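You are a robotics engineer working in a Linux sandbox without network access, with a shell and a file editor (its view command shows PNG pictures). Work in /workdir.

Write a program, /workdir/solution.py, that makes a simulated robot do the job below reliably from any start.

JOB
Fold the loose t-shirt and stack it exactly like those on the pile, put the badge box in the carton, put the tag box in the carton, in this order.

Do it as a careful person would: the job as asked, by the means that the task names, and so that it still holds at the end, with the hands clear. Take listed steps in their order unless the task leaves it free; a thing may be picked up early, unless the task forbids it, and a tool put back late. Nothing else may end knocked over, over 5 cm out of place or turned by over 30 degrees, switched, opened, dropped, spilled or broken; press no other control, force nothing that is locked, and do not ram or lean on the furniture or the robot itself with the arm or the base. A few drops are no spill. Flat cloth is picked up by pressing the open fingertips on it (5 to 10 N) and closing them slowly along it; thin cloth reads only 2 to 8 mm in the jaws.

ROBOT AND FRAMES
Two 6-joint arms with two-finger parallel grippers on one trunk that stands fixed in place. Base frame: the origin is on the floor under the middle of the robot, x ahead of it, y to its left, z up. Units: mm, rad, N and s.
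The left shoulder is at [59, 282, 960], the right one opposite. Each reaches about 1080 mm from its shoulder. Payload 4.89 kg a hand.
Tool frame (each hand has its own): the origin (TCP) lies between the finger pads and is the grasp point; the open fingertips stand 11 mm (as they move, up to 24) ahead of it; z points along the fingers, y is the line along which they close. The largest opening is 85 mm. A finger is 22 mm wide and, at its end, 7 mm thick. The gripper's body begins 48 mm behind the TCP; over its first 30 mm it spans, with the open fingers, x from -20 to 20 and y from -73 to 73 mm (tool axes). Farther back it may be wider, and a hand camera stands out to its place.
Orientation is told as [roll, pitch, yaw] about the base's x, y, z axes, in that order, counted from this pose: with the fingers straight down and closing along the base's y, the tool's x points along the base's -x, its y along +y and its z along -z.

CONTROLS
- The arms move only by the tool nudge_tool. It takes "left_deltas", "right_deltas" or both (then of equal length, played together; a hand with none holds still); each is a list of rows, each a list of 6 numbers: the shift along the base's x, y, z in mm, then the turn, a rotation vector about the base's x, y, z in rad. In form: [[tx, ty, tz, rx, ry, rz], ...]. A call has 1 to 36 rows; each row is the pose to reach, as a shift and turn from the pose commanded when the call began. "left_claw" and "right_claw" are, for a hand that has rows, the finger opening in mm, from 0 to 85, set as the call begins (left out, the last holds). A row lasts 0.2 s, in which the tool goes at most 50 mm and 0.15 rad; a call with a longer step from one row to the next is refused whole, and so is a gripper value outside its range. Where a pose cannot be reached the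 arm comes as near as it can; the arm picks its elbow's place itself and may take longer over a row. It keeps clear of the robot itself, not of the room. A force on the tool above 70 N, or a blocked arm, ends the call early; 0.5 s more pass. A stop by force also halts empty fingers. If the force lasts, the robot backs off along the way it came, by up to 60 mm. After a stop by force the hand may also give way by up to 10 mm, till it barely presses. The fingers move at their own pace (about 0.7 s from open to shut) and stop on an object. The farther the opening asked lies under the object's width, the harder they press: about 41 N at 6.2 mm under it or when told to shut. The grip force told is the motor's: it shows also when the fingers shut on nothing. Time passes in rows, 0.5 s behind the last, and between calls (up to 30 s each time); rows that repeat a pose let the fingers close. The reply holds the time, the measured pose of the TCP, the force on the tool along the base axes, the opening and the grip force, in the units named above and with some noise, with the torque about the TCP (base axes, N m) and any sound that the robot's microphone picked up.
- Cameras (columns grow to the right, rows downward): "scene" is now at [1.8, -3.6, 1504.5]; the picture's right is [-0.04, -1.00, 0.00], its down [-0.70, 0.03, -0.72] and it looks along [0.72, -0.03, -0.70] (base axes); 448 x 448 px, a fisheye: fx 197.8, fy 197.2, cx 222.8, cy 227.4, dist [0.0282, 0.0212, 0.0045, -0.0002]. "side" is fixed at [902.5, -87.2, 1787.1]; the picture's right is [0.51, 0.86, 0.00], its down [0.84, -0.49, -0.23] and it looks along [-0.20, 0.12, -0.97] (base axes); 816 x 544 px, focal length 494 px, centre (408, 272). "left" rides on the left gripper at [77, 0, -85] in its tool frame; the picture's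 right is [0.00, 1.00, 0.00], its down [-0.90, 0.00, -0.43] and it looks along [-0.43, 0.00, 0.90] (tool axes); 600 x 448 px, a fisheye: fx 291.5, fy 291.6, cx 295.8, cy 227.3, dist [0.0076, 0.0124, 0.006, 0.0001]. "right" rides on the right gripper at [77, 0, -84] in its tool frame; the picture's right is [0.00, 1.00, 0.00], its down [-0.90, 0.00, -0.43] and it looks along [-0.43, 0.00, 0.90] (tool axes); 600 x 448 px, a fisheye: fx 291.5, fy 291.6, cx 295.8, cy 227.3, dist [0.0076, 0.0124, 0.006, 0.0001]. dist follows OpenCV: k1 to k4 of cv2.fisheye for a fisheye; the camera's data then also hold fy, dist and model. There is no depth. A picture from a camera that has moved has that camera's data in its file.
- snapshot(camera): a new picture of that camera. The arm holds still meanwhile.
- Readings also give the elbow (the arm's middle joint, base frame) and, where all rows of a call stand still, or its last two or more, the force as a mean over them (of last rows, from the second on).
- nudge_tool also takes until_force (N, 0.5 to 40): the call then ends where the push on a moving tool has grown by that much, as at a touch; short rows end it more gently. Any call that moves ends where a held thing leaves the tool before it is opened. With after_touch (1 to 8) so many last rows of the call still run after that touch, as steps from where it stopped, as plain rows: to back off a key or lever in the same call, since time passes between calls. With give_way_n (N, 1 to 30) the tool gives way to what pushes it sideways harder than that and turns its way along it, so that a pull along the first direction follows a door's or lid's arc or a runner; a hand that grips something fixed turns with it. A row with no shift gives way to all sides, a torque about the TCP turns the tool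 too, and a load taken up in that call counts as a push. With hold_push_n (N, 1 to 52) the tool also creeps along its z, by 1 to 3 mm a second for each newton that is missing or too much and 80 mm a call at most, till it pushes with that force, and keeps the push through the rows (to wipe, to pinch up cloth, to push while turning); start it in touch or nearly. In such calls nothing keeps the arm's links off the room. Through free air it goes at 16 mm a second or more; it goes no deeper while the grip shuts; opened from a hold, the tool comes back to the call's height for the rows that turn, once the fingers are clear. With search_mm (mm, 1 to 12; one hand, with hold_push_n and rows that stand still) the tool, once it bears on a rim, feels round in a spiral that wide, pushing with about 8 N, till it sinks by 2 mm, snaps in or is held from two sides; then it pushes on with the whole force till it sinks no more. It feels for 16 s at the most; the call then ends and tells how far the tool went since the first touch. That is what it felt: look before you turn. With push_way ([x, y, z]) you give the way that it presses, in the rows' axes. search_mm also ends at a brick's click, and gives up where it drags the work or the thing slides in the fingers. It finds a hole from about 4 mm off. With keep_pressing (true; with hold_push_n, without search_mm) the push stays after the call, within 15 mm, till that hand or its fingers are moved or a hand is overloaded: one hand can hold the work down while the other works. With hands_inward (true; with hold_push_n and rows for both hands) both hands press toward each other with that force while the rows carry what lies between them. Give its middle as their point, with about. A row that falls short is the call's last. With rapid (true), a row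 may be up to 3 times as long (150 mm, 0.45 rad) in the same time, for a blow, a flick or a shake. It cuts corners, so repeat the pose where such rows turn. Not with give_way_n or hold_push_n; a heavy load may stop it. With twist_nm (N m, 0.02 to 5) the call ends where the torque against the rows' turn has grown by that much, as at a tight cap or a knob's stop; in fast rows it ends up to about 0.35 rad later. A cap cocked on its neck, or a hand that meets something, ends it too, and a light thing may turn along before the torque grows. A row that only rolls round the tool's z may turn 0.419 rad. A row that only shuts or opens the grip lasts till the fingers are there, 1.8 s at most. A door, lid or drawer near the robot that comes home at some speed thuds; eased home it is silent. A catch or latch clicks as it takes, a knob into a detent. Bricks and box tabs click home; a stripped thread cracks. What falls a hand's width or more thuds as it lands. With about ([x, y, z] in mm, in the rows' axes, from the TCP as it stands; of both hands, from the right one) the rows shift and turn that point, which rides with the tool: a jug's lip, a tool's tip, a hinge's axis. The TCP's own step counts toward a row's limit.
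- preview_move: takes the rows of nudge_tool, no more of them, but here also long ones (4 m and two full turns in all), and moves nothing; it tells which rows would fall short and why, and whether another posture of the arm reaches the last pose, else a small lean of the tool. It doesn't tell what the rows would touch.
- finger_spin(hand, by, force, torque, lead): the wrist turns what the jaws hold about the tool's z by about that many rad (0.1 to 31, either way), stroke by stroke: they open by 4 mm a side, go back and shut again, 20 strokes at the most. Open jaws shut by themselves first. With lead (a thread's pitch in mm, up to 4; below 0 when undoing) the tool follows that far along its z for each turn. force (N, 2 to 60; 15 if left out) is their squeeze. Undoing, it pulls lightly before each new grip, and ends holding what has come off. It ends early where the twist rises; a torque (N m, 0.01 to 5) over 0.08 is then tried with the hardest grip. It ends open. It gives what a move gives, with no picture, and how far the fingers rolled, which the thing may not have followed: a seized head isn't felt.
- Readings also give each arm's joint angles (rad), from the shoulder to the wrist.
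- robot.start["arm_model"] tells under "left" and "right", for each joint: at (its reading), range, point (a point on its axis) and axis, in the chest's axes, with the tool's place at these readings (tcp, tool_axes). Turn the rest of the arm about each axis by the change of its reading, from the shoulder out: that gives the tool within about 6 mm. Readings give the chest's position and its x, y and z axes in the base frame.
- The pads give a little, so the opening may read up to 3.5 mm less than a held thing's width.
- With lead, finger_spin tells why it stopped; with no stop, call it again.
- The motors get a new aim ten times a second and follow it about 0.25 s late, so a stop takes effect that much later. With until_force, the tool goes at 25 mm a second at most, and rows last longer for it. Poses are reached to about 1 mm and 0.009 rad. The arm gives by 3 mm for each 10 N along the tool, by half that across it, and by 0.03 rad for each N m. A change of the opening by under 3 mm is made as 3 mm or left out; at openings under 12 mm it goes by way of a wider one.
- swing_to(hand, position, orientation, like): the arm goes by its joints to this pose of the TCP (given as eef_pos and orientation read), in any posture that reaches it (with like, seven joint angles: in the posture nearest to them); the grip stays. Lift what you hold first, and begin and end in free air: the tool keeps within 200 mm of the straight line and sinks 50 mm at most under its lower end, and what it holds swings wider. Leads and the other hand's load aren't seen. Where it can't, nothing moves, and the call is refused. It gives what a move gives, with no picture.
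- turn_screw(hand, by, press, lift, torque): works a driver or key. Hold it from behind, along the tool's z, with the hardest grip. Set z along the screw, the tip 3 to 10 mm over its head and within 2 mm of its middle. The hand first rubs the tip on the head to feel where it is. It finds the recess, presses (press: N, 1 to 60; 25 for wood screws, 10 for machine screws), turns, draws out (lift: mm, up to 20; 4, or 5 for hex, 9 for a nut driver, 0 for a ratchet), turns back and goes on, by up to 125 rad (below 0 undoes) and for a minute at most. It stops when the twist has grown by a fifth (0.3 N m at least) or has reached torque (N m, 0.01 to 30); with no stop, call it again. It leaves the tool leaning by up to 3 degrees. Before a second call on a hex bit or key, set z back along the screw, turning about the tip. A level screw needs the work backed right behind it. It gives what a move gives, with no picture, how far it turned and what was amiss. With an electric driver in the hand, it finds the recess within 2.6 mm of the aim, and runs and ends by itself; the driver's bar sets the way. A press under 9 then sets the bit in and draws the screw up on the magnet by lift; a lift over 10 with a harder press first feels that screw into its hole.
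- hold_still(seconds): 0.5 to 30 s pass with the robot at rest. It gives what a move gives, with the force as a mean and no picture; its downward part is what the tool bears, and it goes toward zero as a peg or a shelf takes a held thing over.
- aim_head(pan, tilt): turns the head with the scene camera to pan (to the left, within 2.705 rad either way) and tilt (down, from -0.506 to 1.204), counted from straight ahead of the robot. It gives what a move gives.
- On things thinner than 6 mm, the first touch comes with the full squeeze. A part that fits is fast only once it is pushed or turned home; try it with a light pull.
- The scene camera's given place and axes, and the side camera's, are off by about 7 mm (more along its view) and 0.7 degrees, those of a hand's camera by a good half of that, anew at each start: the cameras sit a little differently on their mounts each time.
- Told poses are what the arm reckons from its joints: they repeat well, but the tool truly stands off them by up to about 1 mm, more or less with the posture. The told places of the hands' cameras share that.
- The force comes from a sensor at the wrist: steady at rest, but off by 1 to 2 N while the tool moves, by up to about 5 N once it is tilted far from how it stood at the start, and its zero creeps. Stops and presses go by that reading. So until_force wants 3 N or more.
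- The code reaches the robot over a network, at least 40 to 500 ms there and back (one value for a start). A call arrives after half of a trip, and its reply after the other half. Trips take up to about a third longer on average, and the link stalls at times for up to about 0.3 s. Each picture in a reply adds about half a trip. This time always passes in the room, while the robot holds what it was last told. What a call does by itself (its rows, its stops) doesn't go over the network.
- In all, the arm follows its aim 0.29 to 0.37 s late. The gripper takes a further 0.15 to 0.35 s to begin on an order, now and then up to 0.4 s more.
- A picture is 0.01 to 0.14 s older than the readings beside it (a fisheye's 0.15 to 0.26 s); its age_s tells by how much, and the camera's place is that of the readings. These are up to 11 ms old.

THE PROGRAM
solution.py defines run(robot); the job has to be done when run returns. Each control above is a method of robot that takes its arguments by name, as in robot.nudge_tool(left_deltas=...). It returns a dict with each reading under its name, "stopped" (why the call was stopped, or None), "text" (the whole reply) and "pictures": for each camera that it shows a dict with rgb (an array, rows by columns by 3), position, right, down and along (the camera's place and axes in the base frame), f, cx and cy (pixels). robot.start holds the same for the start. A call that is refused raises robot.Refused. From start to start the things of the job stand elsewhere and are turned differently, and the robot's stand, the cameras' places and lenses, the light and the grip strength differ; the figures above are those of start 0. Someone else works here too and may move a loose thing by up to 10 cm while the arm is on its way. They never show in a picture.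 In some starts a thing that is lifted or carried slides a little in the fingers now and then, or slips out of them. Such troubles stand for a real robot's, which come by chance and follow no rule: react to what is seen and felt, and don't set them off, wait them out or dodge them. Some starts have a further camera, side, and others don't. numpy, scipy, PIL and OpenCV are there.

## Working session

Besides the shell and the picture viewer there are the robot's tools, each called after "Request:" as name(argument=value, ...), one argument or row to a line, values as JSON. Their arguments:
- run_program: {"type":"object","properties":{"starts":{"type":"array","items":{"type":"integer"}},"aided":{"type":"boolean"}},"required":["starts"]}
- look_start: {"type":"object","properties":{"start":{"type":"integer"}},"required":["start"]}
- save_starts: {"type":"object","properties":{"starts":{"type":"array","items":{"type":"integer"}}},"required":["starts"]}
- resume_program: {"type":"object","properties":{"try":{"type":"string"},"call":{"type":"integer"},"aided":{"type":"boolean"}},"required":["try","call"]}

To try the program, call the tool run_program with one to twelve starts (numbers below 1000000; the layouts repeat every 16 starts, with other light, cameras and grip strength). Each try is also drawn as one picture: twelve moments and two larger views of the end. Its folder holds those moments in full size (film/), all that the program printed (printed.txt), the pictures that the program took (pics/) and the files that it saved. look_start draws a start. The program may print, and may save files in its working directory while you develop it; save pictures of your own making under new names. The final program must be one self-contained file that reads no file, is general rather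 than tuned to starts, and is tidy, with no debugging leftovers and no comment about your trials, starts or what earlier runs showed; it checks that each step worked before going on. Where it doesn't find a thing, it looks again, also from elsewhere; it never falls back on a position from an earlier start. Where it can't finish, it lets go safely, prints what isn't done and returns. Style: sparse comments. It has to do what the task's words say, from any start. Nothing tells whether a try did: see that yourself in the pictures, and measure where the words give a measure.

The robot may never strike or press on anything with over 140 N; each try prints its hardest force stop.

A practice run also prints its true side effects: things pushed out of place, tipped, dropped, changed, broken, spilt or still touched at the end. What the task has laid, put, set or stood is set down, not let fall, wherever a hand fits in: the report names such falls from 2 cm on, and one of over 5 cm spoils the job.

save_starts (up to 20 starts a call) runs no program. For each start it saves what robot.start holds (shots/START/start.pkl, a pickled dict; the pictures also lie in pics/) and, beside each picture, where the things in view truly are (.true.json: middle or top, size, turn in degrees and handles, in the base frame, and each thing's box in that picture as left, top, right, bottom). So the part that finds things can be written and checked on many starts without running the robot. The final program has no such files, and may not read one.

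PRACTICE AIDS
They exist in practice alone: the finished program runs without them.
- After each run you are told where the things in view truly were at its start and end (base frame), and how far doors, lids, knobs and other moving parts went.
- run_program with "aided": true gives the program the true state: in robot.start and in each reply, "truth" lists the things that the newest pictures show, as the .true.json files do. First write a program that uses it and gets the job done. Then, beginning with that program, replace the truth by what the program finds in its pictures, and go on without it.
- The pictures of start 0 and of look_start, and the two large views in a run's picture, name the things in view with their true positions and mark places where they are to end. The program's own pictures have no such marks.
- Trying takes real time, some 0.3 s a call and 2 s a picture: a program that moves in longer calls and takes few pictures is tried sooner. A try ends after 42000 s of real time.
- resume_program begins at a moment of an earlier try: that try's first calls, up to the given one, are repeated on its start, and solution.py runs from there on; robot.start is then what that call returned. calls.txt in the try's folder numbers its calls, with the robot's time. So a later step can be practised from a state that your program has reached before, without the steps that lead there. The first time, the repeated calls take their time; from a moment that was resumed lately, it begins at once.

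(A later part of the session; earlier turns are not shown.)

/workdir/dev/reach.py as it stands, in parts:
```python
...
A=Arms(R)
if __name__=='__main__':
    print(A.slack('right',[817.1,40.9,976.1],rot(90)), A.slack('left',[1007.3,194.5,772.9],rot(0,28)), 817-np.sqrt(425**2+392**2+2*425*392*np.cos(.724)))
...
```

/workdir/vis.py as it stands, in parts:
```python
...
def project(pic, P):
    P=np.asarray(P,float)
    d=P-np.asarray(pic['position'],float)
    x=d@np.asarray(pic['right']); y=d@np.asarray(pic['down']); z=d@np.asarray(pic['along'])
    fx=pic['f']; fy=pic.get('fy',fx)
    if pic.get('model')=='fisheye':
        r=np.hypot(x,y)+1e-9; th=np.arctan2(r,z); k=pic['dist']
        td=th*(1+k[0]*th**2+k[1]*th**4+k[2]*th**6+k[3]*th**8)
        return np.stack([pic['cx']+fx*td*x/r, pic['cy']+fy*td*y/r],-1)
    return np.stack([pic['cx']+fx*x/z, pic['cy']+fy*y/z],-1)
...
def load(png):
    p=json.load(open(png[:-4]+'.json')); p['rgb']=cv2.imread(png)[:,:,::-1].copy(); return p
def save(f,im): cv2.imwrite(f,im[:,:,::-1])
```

```bash
cd /workdir/runs; cut -c1-190 007_start0/log.txt; ls 007_start0/pics/*.png | xargs -n1 basename | tr '\n' ' '; grep -H "off by" 007*/log.txt | cut -c1-200
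```

```text
0 {'sh': 90, 'hem': 71, 'open2': 40, 'shake': 0, 'push': True, 'beyond': 10, 'end_tilt': 50}
[   2.9     5] over       l:[989.4, 189.1, 829.2] F[0.3, -1.4, -1.1] o40.3 r:[634.5, 169.9, 829.9] F[-0.2, 0.2, 0.1] o40.0 
[   4.0     8] near       l:[1006.7, 188.8, 781.0] F[1.0, -0.4, -1.2] o40.3 r:[635.0, 169.7, 777.7] F[0.2, 0.1, 0.2] o40.0 
[   5.5    60] touch      l:[1006.9, 189.1, 772.2] F[-0.1, -0.3, 0.7] o40.3 r:[634.8, 169.7, 778.1] F[0.3, -0.4, 0.3] o40.0 stopped in row 5 (left hand): the force on the tool changed by as 
[   7.0   133] touch      l:[1006.7, 189.1, 772.5] F[0.5, -0.4, -0.1] o40.3 r:[635.2, 170.0, 769.4] F[-0.2, 0.0, 1.9] o40.0 stopped in row 4 (right hand): the force on the tool changed by as
[  12.9   329] close      l:[1009.9, 188.8, 773.5] F[1.1, 0.1, 7.9] o3.8 r:[635.4, 170.4, 770.7] F[1.6, -0.4, 9.5] o4.5 
[  18.4   460] flap       l:[1001.8, 8.6, 943.7] F[0.2, -0.5, -1.8] o3.8 r:[630.8, 26.0, 907.1] F[1.6, 0.7, 0.3] o4.5 
   off by left [-1.2  0.6 -6.3] head pan, tilt: [-0.04, 0.771]
   off by right [-0.2 -1.  -4.9] head pan, tilt: [-0.04, 0.771]
[  21.7   560] lay        l:[1003.3, 184.5, 780.5] F[-0.8, -1.0, -0.8] o3.8 r:[630.7, 165.6, 781.5] F[0.4, 0.6, 0.9] o4.5 
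[  24.6   627] off        l:[1003.9, 216.9, 844.1] F[0.4, -0.3, -2.3] o19.8 r:[630.5, 198.0, 845.4] F[-0.7, 0.2, -0.1] o20.5 
[  28.6   636] away       l:[801.1, 110.0, 999.9] F[0.3, -0.5, -0.4] o40.0 r:[560.6, -169.6, 899.8] F[1.4, 0.0, -0.5] o85.1 
[  30.6   649] near       l:[823.0, 110.1, 780.9] F[-0.2, -0.9, 0.4] o40.0 r:[560.4, -169.6, 899.8] F[1.1, -0.2, -0.4] o85.1 
[  32.3   681] touch      l:[823.2, 110.5, 771.9] F[0.1, -0.7, 2.2] o40.0 r:[560.5, -169.6, 899.8] F[0.9, -0.3, -0.9] o85.1 stopped in row 5 (left hand): the force on the tool changed by as 
[  34.8   753] close      l:[823.2, 110.0, 772.7] F[-0.6, -0.1, 8.1] o4.8 r:[560.3, -169.6, 899.9] F[1.0, -0.5, -0.5] o85.1 
[  38.5   862] lift       l:[821.7, 110.1, 1035.4] F[0.4, -1.0, -1.8] o4.8 r:[560.5, -169.6, 899.7] F[1.2, -0.4, -0.5] o85.1 
   off by left [-0.3  0.1 -4.6] head pan, tilt: [-0.04, 0.771]
[  42.4   966] carry      l:[889.4, 467.8, 1037.4] F[0.2, -0.9, -1.1] o4.8 r:[560.6, -169.4, 899.7] F[1.0, -0.4, -0.3] o85.1 
[  46.8  1108] lay        l:[659.7, 524.7, 817.7] F[2.9, -0.4, -0.3] o4.8 r:[560.5, -169.6, 899.7] F[1.3, -0.3, -0.3] o85.1 
[  50.1  1207] off        l:[611.4, 536.5, 887.7] F[1.4, -0.3, -0.4] o25.0 r:[560.5, -169.5, 899.7] F[0.8, -0.1, -0.7] o85.1 
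[  54.0  1215] away       l:[749.2, 502.4, 1047.5] F[0.4, -0.5, -0.6] o84.8 r:[720.4, 149.8, 850.0] F[0.6, 0.0, -0.2] o85.1 
[{'name': 'yellow t-shirt', 'centre': [766.0, 497.0, 802.0], 'corners': [[847.0, 383.0, 797.0], [892.0, 543.0, 802.0], [684.0, 593.0, 796.0], [654.0, 443.0, 806.0]], 'top_z': 823.0, 'own_cor
000_left.png 000_right.png 000_scene.png 000_side.png 011_right.png 015_side.png 016_left.png 021_left.png 024_left.png 025_right.png 026_scene.png 028_left.png 029_right.png 032_left.png 033_right.png 037_left.png 038_right.png 039_side.png 007_start0/log.txt:   off by left [-1.2  0.6 -6.3] head pan, tilt: [-0.04, 0.771]
007_start0/log.txt:   off by right [-0.2 -1.  -4.9] head pan, tilt: [-0.04, 0.771]
007_start0/log.txt:   off by left [-0.3  0.1 -4.6] head pan, tilt: [-0.04, 0.771]
007_start11/log.txt:   off by left [-0.8  0.7 -5.3] head pan, tilt: [0.442, 0.407]
007_start11/log.txt:   off by right [-1.  -0.2 -4.4] head pan, tilt: [0.442, 0.407]
007_start11/log.txt:   off by left [-1.   0.2 -4.3] head pan, tilt: [0.442, 0.407]
007_start13/log.txt:   off by left [-0.5 -0.5  2.6] head pan, tilt: [-0.138, 0.668]
007_start13/log.txt:   off by right [ 0.3 -0.1  2.7] head pan, tilt: [-0.138, 0.668]
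007_start13/log.txt:   off by left [-0.1  0.7 -3. ] head pan, tilt: [-0.138, 0.668]
007_start13/log.txt:   off by right [-0.2 -0.3 -3.3] head pan, tilt: [-0.138, 0.668]
007_start13/log.txt:   off by left [0.  0.4 2.5] head pan, tilt: [-0.138, 0.668]
007_start13/log.txt:   off by left [-0.7 -0.7 -3.2] head pan, tilt: [-0.138, 0.668]
007_start4/log.txt:   off by left [-0.2  0.4 -5.9] head pan, tilt: [-0.009, 0.963]
007_start4/log.txt:   off by right [-0.2 -0.9 -5.1] head pan, tilt: [-0.009, 0.963]
007_start4/log.txt:   off by left [-0.6  0.2 -4.5] head pan, tilt: [-0.009, 0.963]
007_start5/log.txt:   off by left [-0.8  0.5 -6.7] head pan, tilt: [-0.051, 0.745]
007_start5/log.txt:   off by right [-0.2 -0.7 -4. ] head pan, tilt: [-0.051, 0.745]
007_start5/log.txt:   off by left [-0.6 -0.2 -4.6] head pan, tilt: [-0.051, 0.745]
007_start6/log.txt:   off by left [-0.8  0.5 -6.7] head pan, tilt: [0.365, 0.564]
007_start6/log.txt:   off by right [-0.8 -0.9 -4.6] head pan, tilt: [0.365, 0.564]
007_start6/log.txt:   off by left [ 0.   0.7 -3.8] head pan, tilt: [0.365, 0.564]
```

```bash
cd /workdir; cat > res.py <<'E'
# res.py run out : final top view (pile frame, with the pile's true box) and side view, per start
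import sys,glob,re
from vis import *
PILES={0:(769,498,-104),1:(912,499,-106),2:(964,514,-88),3:(881,532,-106),4:(774,520,-101),5:(770,505,-69),6:(800,522,-87),7:(938,502,-74),8:(971,482,-111),9:(878,503,-105),10:(887,528,-98),11:(816,511,-85),12:(963,516,-107),13:(851,489,-94),14:(966,467,-78)}
def frame(pic,c,az,z,L=320,W=280,s=1.15):
    a=np.radians(az); u=np.array([np.cos(a),np.sin(a),0]); v=np.array([-u[1],u[0],0])
    U,V=np.meshgrid(np.arange(L/2,-L/2,-1/s),np.arange(W/2,-W/2,-1/s),indexing='ij')
    P=np.array([c[0],c[1],z])+U[...,None]*u+V[...,None]*v
    uv=project(pic,P).astype(np.float32)
    return cv2.remap(pic['rgb'],uv[...,0],uv[...,1],cv2.INTER_CUBIC)
def box(im,l,w,s=1.15):
    h,ww=im.shape[:2]; im=im.copy()
    cv2.rectangle(im,(int(ww/2-w/2*s),int(h/2-l/2*s)),(int(ww/2+w/2*s),int(h/2+l/2*s)),(0,255,255),1); return im
def around(pic,P,half,size):
    P=np.array(P,float); d=P-np.array(pic['position']); dist=np.linalg.norm(d); d/=dist
    r=np.cross(d,[0,0,1.]); r/=np.linalg.norm(r); dn=np.cross(d,r)
    a,b=np.meshgrid(np.linspace(-half,half,size[0]),np.linspace(-half,half,size[0])[:size[1]]+half*(1-size[1]/size[0]))
    uv=project(pic,P+a[...,None]*r+b[...,None]*dn).astype(np.float32)
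    return cv2.remap(pic['rgb'],uv[...,0],uv[...,1],cv2.INTER_CUBIC)
if __name__=='__main__':
    cols=[]
    for d in sorted(glob.glob(f'runs/{sys.argv[1]}_start*'),key=lambda d:int(d.split('start')[1])):
        k=int(d.split('start')[1]); px,py,yaw=PILES[k%16]
        L=sorted(glob.glob(d+'/pics/*_left.png')); R=sorted(glob.glob(d+'/pics/*_right.png')); S=sorted(glob.glob(d+'/pics/*_side.png'))
        a=box(frame(load(L[-1]),(px,py),yaw+90,808),229,189); W=a.shape[1]
        cv2.putText(a,str(k),(5,20),0,0.7,(255,255,255),2)
        parts=[frame(load(S[1]),(830,110),0,755,L=480),a,around(load(R[-1]),(px,py,790),160,(W,170)),around(load(R[2]),(822,110,920),160,(W,W))]
        cols.append(np.vstack(parts))
    save('/tmp/a.png',np.hstack(cols))
E
python3 res.py 007; grep -o "top_z': [0-9.]*" runs/007*/log.txt
```

```text
runs/007_start0/log.txt:top_z': 823.0
runs/007_start11/log.txt:top_z': 835.0
runs/007_start13/log.txt:top_z': 825.0
runs/007_start4/log.txt:top_z': 838.0
runs/007_start5/log.txt:top_z': 824.0
runs/007_start6/log.txt:top_z': 825.0
```

View /tmp/a.png

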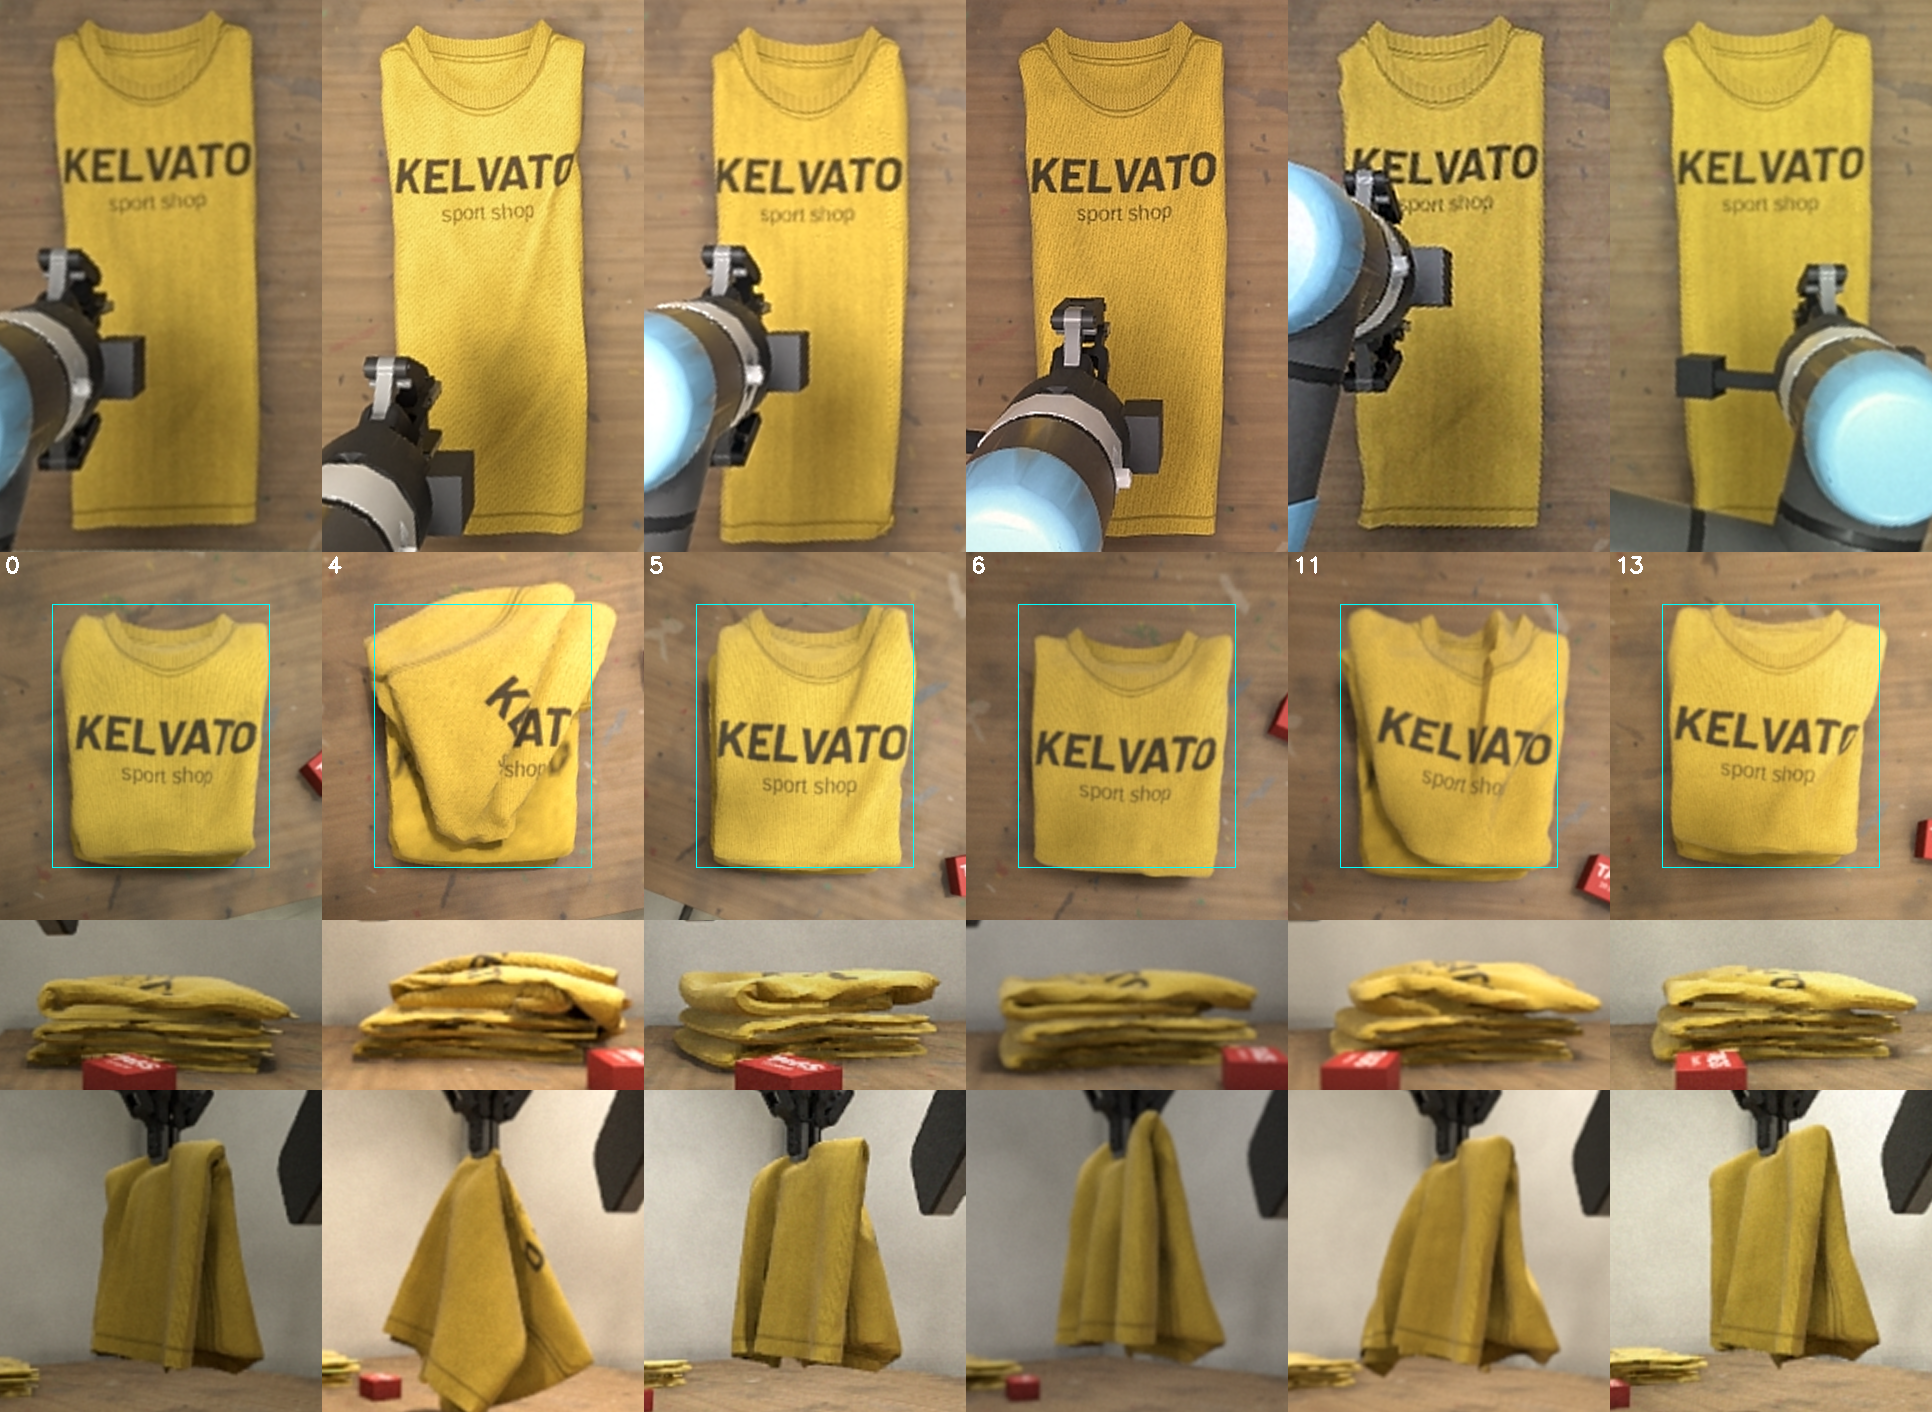

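```bash
cd /workdir; ls; cat dev/lib.py; cat dev/e6.py; cat dev/which.py
```

```text
dev
mont.py
pics
res.py
runs
shots
solution.py
start0
summ.py
top.py
vis.py
import time
import numpy as np
import cv2
from scipy.spatial.transform import Rotation as Rot

DOWN = Rot.from_matrix(np.diag([-1.0, 1.0, -1.0]))
HANDS = ("left", "right")
ARM_MODEL = {'left': {'point': [[60.0, 420.0, 0.0], [58.6, 282.0, 0.0], [58.6, 282.0, 0.0], [137.0, 412.2, 418.0], [521.4, 408.3, 341.4], [520.1, 281.3, 341.4], [620.1, 280.3, 241.4]], 'axis': [[0.0, 0.0, -1.0], [0.0101, 0.9999, 0.0], [0.0, 0.0, 0.0], [0.0101, 0.9999, 0.0], [-0.0101, -0.9999, 0.0], [0.9999, -0.0101, -0.0002], [0.0002, 0.0003, 1.0]]}, 'right': {'point': [[60.0, -420.0, 0.0], [25.1, -286.5, 0.0], [25.1, -286.5, 0.0], [111.1, -399.4, 421.5], [473.4, -304.7, 305.7], [441.3, -181.9, 305.7], [538.1, -156.8, 205.7]], 'axis': [[0.0, 0.0, 1.0], [-0.2528, 0.9675, 0.0], [0.0, 0.0, 0.0], [-0.2528, 0.9675, 0.0], [0.2528, -0.9675, 0.0], [-0.9675, -0.2528, -0.0001], [0.0007, -0.0022, -1.0]]}}


T0 = time.time()


def note(*a):
    with open("log.txt", "a") as f:
        print(*a, file=f)


def rot(yaw=0.0, tilt=0.0, azim=0.0):
    """Fingers down, turned by yaw, then leant by tilt so that they point towards azim (degrees)."""
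    a = np.radians(azim)
    lean = Rot.from_rotvec(np.radians(tilt) * np.array([np.sin(a), -np.cos(a), 0.0]))
    return lean * Rot.from_euler("z", yaw, degrees=True) * DOWN


class Arms:
    def __init__(self, robot):
        self.robot = robot
        self.last = robot.start
        self.cmd = {}
        self.model = robot.start.get("arm_model", ARM_MODEL)
        self.chest = np.array(robot.start["chest position"], float)
        self.sync()

    def slack(self, h, p, r):
        """How many mm the arm is short of being stretched out at this pose."""
        pts = np.array(self.model[h]["point"])
        side = 1.0 if h == "left" else -1.0
        axis = np.array(self.model[h]["axis"][1])
        offset = abs((pts[5] - pts[0]) @ axis)
        flat = lambda v: np.linalg.norm(v - (v @ axis) * axis)
        span = flat(pts[3] - pts[1]) + flat(pts[4] - pts[3])
        z = r.apply([0, 0, 1.0])
        w = np.asarray(p, float) - 242.0 * z - self.chest - pts[0]
        a = np.arctan2(w[1], w[0]) + side * np.arcsin(min(1.0, offset / np.hypot(w[0], w[1])))
        n = np.array([-np.sin(a), np.cos(a), 0.0])
        link = np.cross(z, n)
        w = w - 100.0 * link / np.linalg.norm(link)
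        return span - np.linalg.norm(w - (w @ n) * n)

    def pos(self, h):
        return np.array(self.last[h + "_eef_pos"], float)

    def ori(self, h):
        return Rot.from_euler("xyz", self.last[h + "_orientation"]) * DOWN

    def force(self, h):
        return np.array(self.last[h + "_contact_force"], float)

    def sync(self, hands=HANDS):
        for h in hands:
            self.cmd[h] = (self.pos(h), self.ori(h))

    def log(self, tag):
        r = self.last
        note(f"[{r['time_s']:6.1f} {time.time() - T0:5.0f}] {tag:10s}", *(f"{h[0]}:{np.round(self.pos(h), 1).tolist()} F{r[h + '_contact_force']} o{r[h + '_opening']}" for h in HANDS), (r["stopped"] or "")[:70])

    def play(self, poses, claw=None, tag="", **kw):
        args = dict(kw)
        for h, seq in poses.items():
            p0, r0 = self.cmd[h]
            args[h + "_deltas"] = [[*map(float, p - p0), *map(float, (r * r0.inv()).as_rotvec())] for p, r in seq]
            if claw and h in claw:
                args[h + "_claw"] = float(claw[h])
        self.last = self.robot.nudge_tool(**args)
        for h, seq in poses.items():
            self.cmd[h] = seq[-1]
        if self.last["stopped"] or "hold_push_n" in kw or "until_force" in kw:
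            self.sync(poses)
        self.log(tag)
        for h in poses:
            miss = self.pos(h) - self.cmd[h][0]
            if np.linalg.norm(miss) > 2.5:
                note("   off by", h, np.round(miss, 1), self.last["text"].splitlines()[-1][:200])
                self.sync([h])
        return self.last

    def path(self, ways, step=40.0, turn=0.12, claw=None, rest=0, tag="", **kw):
        """ways: for each hand the same number of (position, rotation or None) to pass through together."""
        rows = {h: [] for h in ways}
        cur = {h: self.cmd[h] for h in ways}
        for k in range(len(next(iter(ways.values())))):
            nxt = {h: (np.array(w[k][0], float), w[k][1] if w[k][1] is not None else cur[h][1]) for h, w in ways.items()}
            vec = {h: (nxt[h][1] * cur[h][1].inv()).as_rotvec() for h in ways}
            n = max(max(np.linalg.norm(nxt[h][0] - cur[h][0]) / step, np.linalg.norm(vec[h]) / turn) for h in ways)
            n = max(1, int(np.ceil(n - 1e-6)))
            for h in ways:
                for t in np.arange(1, n + 1) / n:
                    rows[h].append((cur[h][0] + t * (nxt[h][0] - cur[h][0]), Rot.from_rotvec(t * vec[h]) * cur[h][1]))
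            cur = nxt
        for h in ways:
            rows[h] += [rows[h][-1]] * rest
        total = len(next(iter(rows.values())))
        for i in range(0, total, 36):
            self.play({h: r[i:i + 36] for h, r in rows.items()}, claw, tag, **kw)
            if self.last["stopped"]:
                break
        return self.last

    def go(self, tag="", **k):
        ways = {h: [k.pop(h)] for h in HANDS if h in k}
        return self.path(ways, tag=tag, **k)

    def stay(self, hands, rows=1, claw=None, tag="", **kw):
        return self.play({h: [self.cmd[h]] * rows for h in hands}, claw, tag, **kw)

    def snap(self, cam):
        r = self.robot.snapshot(camera=cam)
        self.last = {**self.last, **r}
        return r["pictures"][cam]

Z = np.array([0, 0, 1.0])
VAR = {
    0: dict(),
    4: dict(open2=26),
    6: dict(open2=70),
    11: dict(shake=8),
    13: dict(push=False, beyond=60),
    5: dict(sh=83, hem=78, end_tilt=25),
}


def pinch(A, hands, push):
    for h in hands:
        A.go(**{h: (A.cmd[h][0] - 26 * Z, None)}, until_force=4, step=5, tag="touch")
    if push:
        A.stay(hands, 2, claw={h: 0 for h in hands}, hold_push_n=8, tag="close")
    else:
        A.go(**{h: (A.pos(h) - 1.5 * Z, None) for h in hands}, tag="press")
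        A.stay(hands, 4, claw={h: 0 for h in hands}, tag="close")


def run(robot):
    A = Arms(robot)
    k = which(robot)
    V = dict(sh=90, hem=71, open2=40, shake=0, push=True, beyond=10, end_tilt=50); V.update(VAR[k]); note(k, V)
    c0, c1 = 98.5, 110.0
    sh, hem = V["sh"], V["hem"]
    A.go(left=([990, c0 + sh, 830], rot(0, 24)), right=([635, c0 + hem, 830], rot()), claw={"left": 40, "right": 40}, step=48, tag="over")
    A.go(left=([1007, c0 + sh, 781], None), right=([635, c0 + hem, 778], None), tag="near")
    pinch(A, HANDS, V["push"])
    xl, xr = 1003, 631
    def both(pts, **k):
        A.path({"left": [([xl, y, 745 + h], rot(0, t)) for y, h, t, _, _ in pts], "right": [([xr, y, 745 + h], rot()) for _, _, _, y, h in pts]}, **k)
    hl, hr = 2 * sh + 25, 2 * hem + 25
    both([(c0 + sh, 100, 28, c0 + hem, 100), (185, 365, 42, 175, 350), (c1 - sh - 2, hl + 5, 42, c1 - hem - 2, hr + 5), (c1 - sh - 12, hl, 42, c1 - hem - 12, hr)], step=28, tag="flap")
    both([(c1 - 8, (hl + 36) / 2, 34, c1 - 8, (hr + 36) / 2), (c1 + sh - 16, 36, 26, c1 + hem - 16, 36)], step=20, tag="lay")
    A.snap("right")
    both([(c1 + sh - 16, 36, 26, c1 + hem - 16, 36)] * 2 + [(c1 + sh + 7, 48, 26, c1 + hem + 7, 48), (c1 + sh + 17, 100, 26, c1 + hem + 17, 100)], step=15, claw={"left": 20, "right": 20}, tag="off")
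    A.go(left=([800, 110, 1000], rot(-90)), right=([560, -170, 900], rot(55, 65, 55)), step=48, turn=0.145, claw={"left": V["open2"], "right": 85}, tag="away")
    A.snap("side"); A.snap("left")
    xm = 822
    A.go(left=([xm, c1, 781], rot(-90)), step=48, tag="near")
    pinch(A, ["left"], V["push"])
    A.snap("left")
    px, py, yaw = PILES[k]; az = yaw + 90
    c = np.array([px, py, 787.0]); u = np.array([np.cos(np.radians(az)), np.sin(np.radians(az)), 0]); v = np.cross(Z, u)
    A.go(left=([xm, c1, 1040], None), step=30, rest=1, tag="lift")
    A.snap("left"); A.snap("right"); A.snap("scene")
    p0 = c + (114 + V["beyond"]) * u + 250 * Z
    t0 = next(t for t in range(0, 70, 2) if A.slack("left", p0, rot(az - 90, t, az)) > 12)
    A.go(left=(p0, rot(az - 90, t0, az)), step=35, rest=2, tag="carry")
    A.snap("left"); A.snap("right")
    pa = p0 - 22 * Z - 6 * u; pb = c - 112 * u + 30 * Z
    way = [(pa, None)]
    n = 16
    for i in range(1, n + 1):
        f = i / n
        way.append((pa + f * (pb - pa) + V["shake"] * (-1) ** i * (i < n) * v, rot(az - 90, t0 + (V["end_tilt"] - t0) * f ** 2, az)))
    A.path({"left": way}, step=40, turn=0.145, tag="lay")
    A.snap("left"); A.snap("right")
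    A.path({"left": [(pb, None), (pb, None), (pb - 30 * u + 15 * Z, None), (pb - 50 * u + 70 * Z, None)]}, step=20, claw={"left": 25}, tag="off")
    A.go(left=(c - 20 * u + 260 * Z, rot(az, 8, az)), right=([720, 150, 850], rot(70, 60, 70)), step=48, turn=0.145, claw={"left": 85}, tag="away")
    A.snap("left"); A.snap("right"); A.snap("side")
    note([t for t in A.last.get("truth", []) if t["name"] == "yellow t-shirt"])

SIG = {0: [620, 280, 1059], 1: [663, 256, 1071], 2: [681, 332, 988], 3: [691, 224, 986], 4: [580, 254, 1039], 5: [654, 220, 1072], 6: [698, 366, 1045], 7: [577, 231, 1075], 8: [721, 357, 993], 9: [519, 212, 980], 10: [623, 337, 1002], 11: [667, 281, 1032], 12: [574, 232, 1022], 13: [385, 618, 993], 14: [527, 191, 1034], 15: [623, 210, 1039]}
PILES = {0: (769, 498, -104), 1: (912, 499, -106), 2: (964, 514, -88), 3: (881, 532, -106), 4: (774, 520, -101), 5: (770, 505, -69), 6: (800, 522, -87), 7: (938, 502, -74), 8: (971, 482, -111), 9: (878, 503, -105), 10: (887, 528, -98), 11: (816, 511, -85), 12: (963, 516, -107), 13: (851, 489, -94), 14: (966, 467, -78)}


def which(robot):
    p = np.array(robot.start["left_eef_pos"])
    return min(SIG, key=lambda k: np.linalg.norm(p - SIG[k]))
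```

```bash
cd /workdir; cat vis.py; cat top.py; cat mont.py; cat res.py; cat dev/dry.py
```

```text
import numpy as np, cv2, json, pickle
def project(pic, P):
    P=np.asarray(P,float)
    d=P-np.asarray(pic['position'],float)
    x=d@np.asarray(pic['right']); y=d@np.asarray(pic['down']); z=d@np.asarray(pic['along'])
    fx=pic['f']; fy=pic.get('fy',fx)
    if pic.get('model')=='fisheye':
        r=np.hypot(x,y)+1e-9; th=np.arctan2(r,z); k=pic['dist']
        td=th*(1+k[0]*th**2+k[1]*th**4+k[2]*th**6+k[3]*th**8)
        return np.stack([pic['cx']+fx*td*x/r, pic['cy']+fy*td*y/r],-1)
    return np.stack([pic['cx']+fx*x/z, pic['cy']+fy*y/z],-1)
def ortho(pic,z,x0=560,x1=1160,y0=-480,y1=700,s=1.0):
    xs=np.arange(x1,x0,-1/s); ys=np.arange(y1,y0,-1/s)
    X,Y=np.meshgrid(xs,ys,indexing='ij')
    uv=project(pic,np.stack([X,Y,np.full_like(X,z)],-1)).astype(np.float32)
    return cv2.remap(pic['rgb'],uv[...,0],uv[...,1],cv2.INTER_CUBIC)
def grid(im,x1,y1,s,step=50):
    im=im.copy(); h,w=im.shape[:2]
    for x in range(int(x1//step*step),int(x1-h/s),-step):
        r=int((x1-x)*s); cv2.line(im,(0,r),(12,r),(0,255,255),1); cv2.putText(im,str(x),(14,r+4),0,0.4,(0,255,255),1)
        for y in range(int(y1//step*step),int(y1-w/s),-step):
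            cv2.circle(im,(int((y1-y)*s),r),1,(0,0,255),-1)
    for y in range(int(y1//step*step),int(y1-w/s),-step):
        c=int((y1-y)*s); cv2.line(im,(c,0),(c,12),(0,255,255),1); cv2.putText(im,str(y),(c-12,24),0,0.4,(0,255,255),1)
    return im
def load(png):
    p=json.load(open(png[:-4]+'.json')); p['rgb']=cv2.imread(png)[:,:,::-1].copy(); return p
def save(f,im): cv2.imwrite(f,im[:,:,::-1])
import sys
from vis import *
# top.py out z x0 x1 y0 y1 s files...
out=sys.argv[1]; z,x0,x1,y0,y1,s=map(float,sys.argv[2:8])
ims=[grid(ortho(load(f),z,x0,x1,y0,y1,s),x1,y1,s) for f in sys.argv[8:]]
save(out,np.hstack(ims))
import sys,cv2,numpy as np
out=sys.argv[1]; cols=int(sys.argv[2]); fs=sys.argv[3:]
W,H=600,448
ims=[]
for f in fs:
    im=cv2.imread(f)
    if 'scene' in f: im=im[110:300,95:350]
    s=min(W/im.shape[1],H/im.shape[0]); im=cv2.resize(im,None,fx=s,fy=s,interpolation=cv2.INTER_CUBIC if s>1 else cv2.INTER_AREA)
    c=np.zeros((H,W,3),np.uint8); c[:im.shape[0],:im.shape[1]]=im[:H,:W]
    cv2.putText(c,f.split('/')[-1][:-4],(5,18),0,0.6,(255,255,0),2); ims.append(c)
while len(ims)%cols: ims.append(np.zeros((H,W,3),np.uint8))
cv2.imwrite(out,np.vstack([np.hstack(ims[i:i+cols]) for i in range(0,len(ims),cols)]))
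# res.py run out : final top view (pile frame, with the pile's true box) and side view, per start
import sys,glob,re
from vis import *
PILES={0:(769,498,-104),1:(912,499,-106),2:(964,514,-88),3:(881,532,-106),4:(774,520,-101),5:(770,505,-69),6:(800,522,-87),7:(938,502,-74),8:(971,482,-111),9:(878,503,-105),10:(887,528,-98),11:(816,511,-85),12:(963,516,-107),13:(851,489,-94),14:(966,467,-78)}
def frame(pic,c,az,z,L=320,W=280,s=1.15):
    a=np.radians(az); u=np.array([np.cos(a),np.sin(a),0]); v=np.array([-u[1],u[0],0])
    U,V=np.meshgrid(np.arange(L/2,-L/2,-1/s),np.arange(W/2,-W/2,-1/s),indexing='ij')
    P=np.array([c[0],c[1],z])+U[...,None]*u+V[...,None]*v
    uv=project(pic,P).astype(np.float32)
    return cv2.remap(pic['rgb'],uv[...,0],uv[...,1],cv2.INTER_CUBIC)
def box(im,l,w,s=1.15):
    h,ww=im.shape[:2]; im=im.copy()
    cv2.rectangle(im,(int(ww/2-w/2*s),int(h/2-l/2*s)),(int(ww/2+w/2*s),int(h/2+l/2*s)),(0,255,255),1); return im
def around(pic,P,half,size):
    P=np.array(P,float); d=P-np.array(pic['position']); dist=np.linalg.norm(d); d/=dist
    r=np.cross(d,[0,0,1.]); r/=np.linalg.norm(r); dn=np.cross(d,r)
    a,b=np.meshgrid(np.linspace(-half,half,size[0]),np.linspace(-half,half,size[0])[:size[1]]+half*(1-size[1]/size[0]))
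    uv=project(pic,P+a[...,None]*r+b[...,None]*dn).astype(np.float32)
    return cv2.remap(pic['rgb'],uv[...,0],uv[...,1],cv2.INTER_CUBIC)
if __name__=='__main__':
    cols=[]
    for d in sorted(glob.glob(f'runs/{sys.argv[1]}_start*'),key=lambda d:int(d.split('start')[1])):
        k=int(d.split('start')[1]); px,py,yaw=PILES[k%16]
        L=sorted(glob.glob(d+'/pics/*_left.png')); R=sorted(glob.glob(d+'/pics/*_right.png')); S=sorted(glob.glob(d+'/pics/*_side.png'))
        a=box(frame(load(L[-1]),(px,py),yaw+90,808),229,189); W=a.shape[1]
        cv2.putText(a,str(k),(5,20),0,0.7,(255,255,255),2)
        parts=[frame(load(S[1]),(830,110),0,755,L=480),a,around(load(R[-1]),(px,py,790),160,(W,170)),around(load(R[2]),(822,110,920),160,(W,W))]
        cols.append(np.vstack(parts))
    save('/tmp/a.png',np.hstack(cols))
# dry run: kinematic stand-in for the robot, reports reach slack and row limits
import sys,pickle,importlib.util,os,numpy as np
from scipy.spatial.transform import Rotation as Rot
sp=importlib.util.spec_from_file_location('s','/workdir/solution.py'); S=importlib.util.module_from_spec(sp); sp.loader.exec_module(S)
sys.path.insert(0,'/workdir/dev'); from reach import A as RA
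os.chdir('/tmp')
class Fake:
    class Refused(Exception): pass
    def __init__(s,k):
        s.start=pickle.load(open(f'/workdir/shots/{k}/start.pkl','rb')); s.st=dict(s.start); s.n=0
    def nudge_tool(s,**a):
        s.n+=1; s.st=dict(s.st); s.st['stopped']=None
        for h in('left','right'):
            rows=a.get(h+'_deltas')
            if rows is None: continue
            assert len(rows)<=36
            p=np.array(s.st[h+'_eef_pos']); r=Rot.from_euler('xyz',s.st[h+'_orientation']); prev=np.zeros(6); m=1e9
            for w in np.array(rows):
                assert np.linalg.norm(w[:3]-prev[:3])<=50.01 and (Rot.from_rotvec(w[3:])*Rot.from_rotvec(prev[3:]).inv()).magnitude()<=.1501,(s.n,w,prev)
                prev=w; sl=RA.slack(h,p+w[:3],Rot.from_rotvec(w[3:])*r*S.DOWN)
                if sl<m: m=sl; at=p+w[:3]
            if m<8: print('  call',s.n,h,'slack',round(m,1),at.round())
            q=p+prev[:3]
            if 'until_force' in a: q[2]=max(q[2],770)
            s.st[h+'_eef_pos']=q.tolist(); s.st[h+'_orientation']=(Rot.from_rotvec(prev[3:])*r).as_euler('xyz').tolist(); n=len(rows)
        s.st['time_s']+=n*.2+.7
        return s.st
    def snapshot(s,camera): return {'pictures':{camera:s.start['pictures'][camera]}}
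for k in map(int,sys.argv[1:]):
    f=Fake(k); S.run(f); print(k,'calls',f.n,'time',round(f.st['time_s']))
```

```bash
cd /workdir; python res.py 007; ls runs; ls runs/007_start6 runs/007_start6/pics; cat runs/007_start6/log.txt; cat runs/007_start6/printed.txt | tail -20
```

```text
002_start0
003_start0
004_start0
005_start0
006_start1
006_start10
006_start12
006_start13
006_start14
006_start2
006_start3
006_start5
006_start6
006_start7
006_start8
006_start9
007_start0
007_start11
007_start13
007_start4
007_start5
007_start6
runs/007_start6:
calls.txt
film
film.png
log.txt
pics
printed.txt
solution.py

runs/007_start6/pics:
000_left.json
000_left.png
000_right.json
000_right.png
000_scene.json
000_scene.png
000_side.json
000_side.png
011_right.json
011_right.png
015_side.json
015_side.png
016_left.json
016_left.png
022_left.json
022_left.png
024_left.json
024_left.png
025_right.json
025_right.png
026_scene.json
026_scene.png
028_left.json
028_left.png
029_right.json
029_right.png
032_left.json
032_left.png
033_right.json
033_right.png
038_left.json
038_left.png
039_right.json
039_right.png
040_side.json
040_side.png
6 {'sh': 90, 'hem': 71, 'open2': 70, 'shake': 0, 'push': True, 'beyond': 10, 'end_tilt': 50}
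[   3.1     6] over       l:[989.2, 188.8, 830.4] F[0.2, -0.8, -0.7] o40.4 r:[635.1, 170.1, 829.6] F[-1.1, -0.5, -0.2] o40.4 
[   4.5     9] near       l:[1006.9, 188.6, 781.4] F[1.3, -1.4, -0.6] o40.4 r:[635.4, 169.8, 778.2] F[-0.1, 0.1, 0.0] o40.4 
[   6.3    71] touch      l:[1006.7, 188.6, 771.9] F[1.4, -0.7, 0.8] o40.4 r:[635.4, 169.8, 778.3] F[-0.3, 0.2, 0.2] o40.4 stopped in row 5 (left hand): the force on the tool changed by as much
[   8.0   154] touch      l:[1006.7, 188.6, 772.0] F[1.4, -0.9, 0.3] o40.4 r:[635.6, 170.4, 770.8] F[-0.6, 0.1, 2.0] o40.4 stopped in row 4 (right hand): the force on the tool changed by as muc
[  14.3   373] close      l:[1009.7, 188.3, 773.2] F[-0.9, -0.6, 8.4] o3.6 r:[636.0, 170.5, 772.3] F[1.2, -0.9, 8.5] o4.8 
[  19.9   544] flap       l:[1002.2, 8.5, 943.3] F[0.2, -0.8, -2.6] o3.6 r:[630.2, 26.1, 907.4] F[1.0, 0.7, -0.4] o4.4 
   off by left [-0.8  0.5 -6.7] head pan, tilt: [0.365, 0.564]
   off by right [-0.8 -0.9 -4.6] head pan, tilt: [0.365, 0.564]
[  23.6   654] lay        l:[1002.7, 183.7, 781.5] F[0.3, -1.5, 0.0] o3.6 r:[631.2, 165.2, 781.5] F[0.2, -0.6, 0.4] o4.4 
[  27.3   738] off        l:[1003.0, 216.7, 845.5] F[1.1, -0.8, -1.5] o19.6 r:[630.8, 197.9, 845.0] F[-0.2, -0.4, -0.2] o19.6 
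[  31.7   749] away       l:[800.0, 110.2, 1000.3] F[0.8, -0.6, 0.0] o70.8 r:[560.8, -169.2, 899.7] F[1.3, 0.3, -1.0] o85.2 
[  34.8   767] near       l:[822.4, 109.8, 781.5] F[0.6, -0.9, 0.9] o70.8 r:[560.8, -169.3, 899.7] F[1.6, 0.6, -0.7] o85.2 
[  37.0   817] touch      l:[822.3, 109.3, 765.5] F[-0.2, -0.7, 2.2] o70.8 r:[560.7, -169.3, 899.8] F[1.2, 0.5, -0.6] o85.2 stopped in row 6 (left hand): the force on the tool changed by as much
[  40.2   943] close      l:[822.4, 109.5, 773.1] F[1.8, -1.4, 8.1] o6.0 r:[560.6, -169.3, 899.8] F[1.7, 0.5, -0.6] o85.2 
[  43.8  1073] lift       l:[822.0, 110.7, 1036.2] F[0.6, -1.1, -0.4] o5.6 r:[560.8, -169.3, 899.7] F[1.4, 0.3, -0.4] o85.2 
   off by left [ 0.   0.7 -3.8] head pan, tilt: [0.365, 0.564]
[  49.5  1221] carry      l:[923.2, 528.5, 1036.3] F[0.2, -1.4, 0.0] o5.6 r:[560.9, -169.0, 899.7] F[1.1, 0.3, -0.8] o85.2 
[  55.0  1362] lay        l:[687.9, 515.4, 816.9] F[2.4, -1.8, -1.8] o5.2 r:[560.7, -169.2, 899.7] F[1.2, 0.4, -0.4] o85.2 
[  59.0  1449] off        l:[637.8, 513.2, 886.5] F[1.5, -1.8, -2.7] o25.2 r:[560.7, -169.3, 899.7] F[1.1, 0.5, -0.4] o85.2 
[  63.4  1458] away       l:[779.4, 519.9, 1046.8] F[0.5, -0.8, -1.3] o85.2 r:[720.2, 150.0, 850.2] F[1.8, 0.6, -0.5] o85.2 
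[{'name': 'yellow t-shirt', 'centre': [785.0, 518.0, 803.0], 'corners': [[686.0, 441.0, 793.0], [897.0, 437.0, 808.0], [891.0, 610.0, 801.0], [695.0, 601.0, 800.0]], 'top_z': 825.0, 'own_corners': [[864.0, 532.0, 798.0], [865.0, 507.0, 795.0], [822.0, 551.0, 795.0], [829.0, 459.0, 818.0]], 'lies_open': 0.25, 'neck': [893.0, 523.0, 788.0]}]
```

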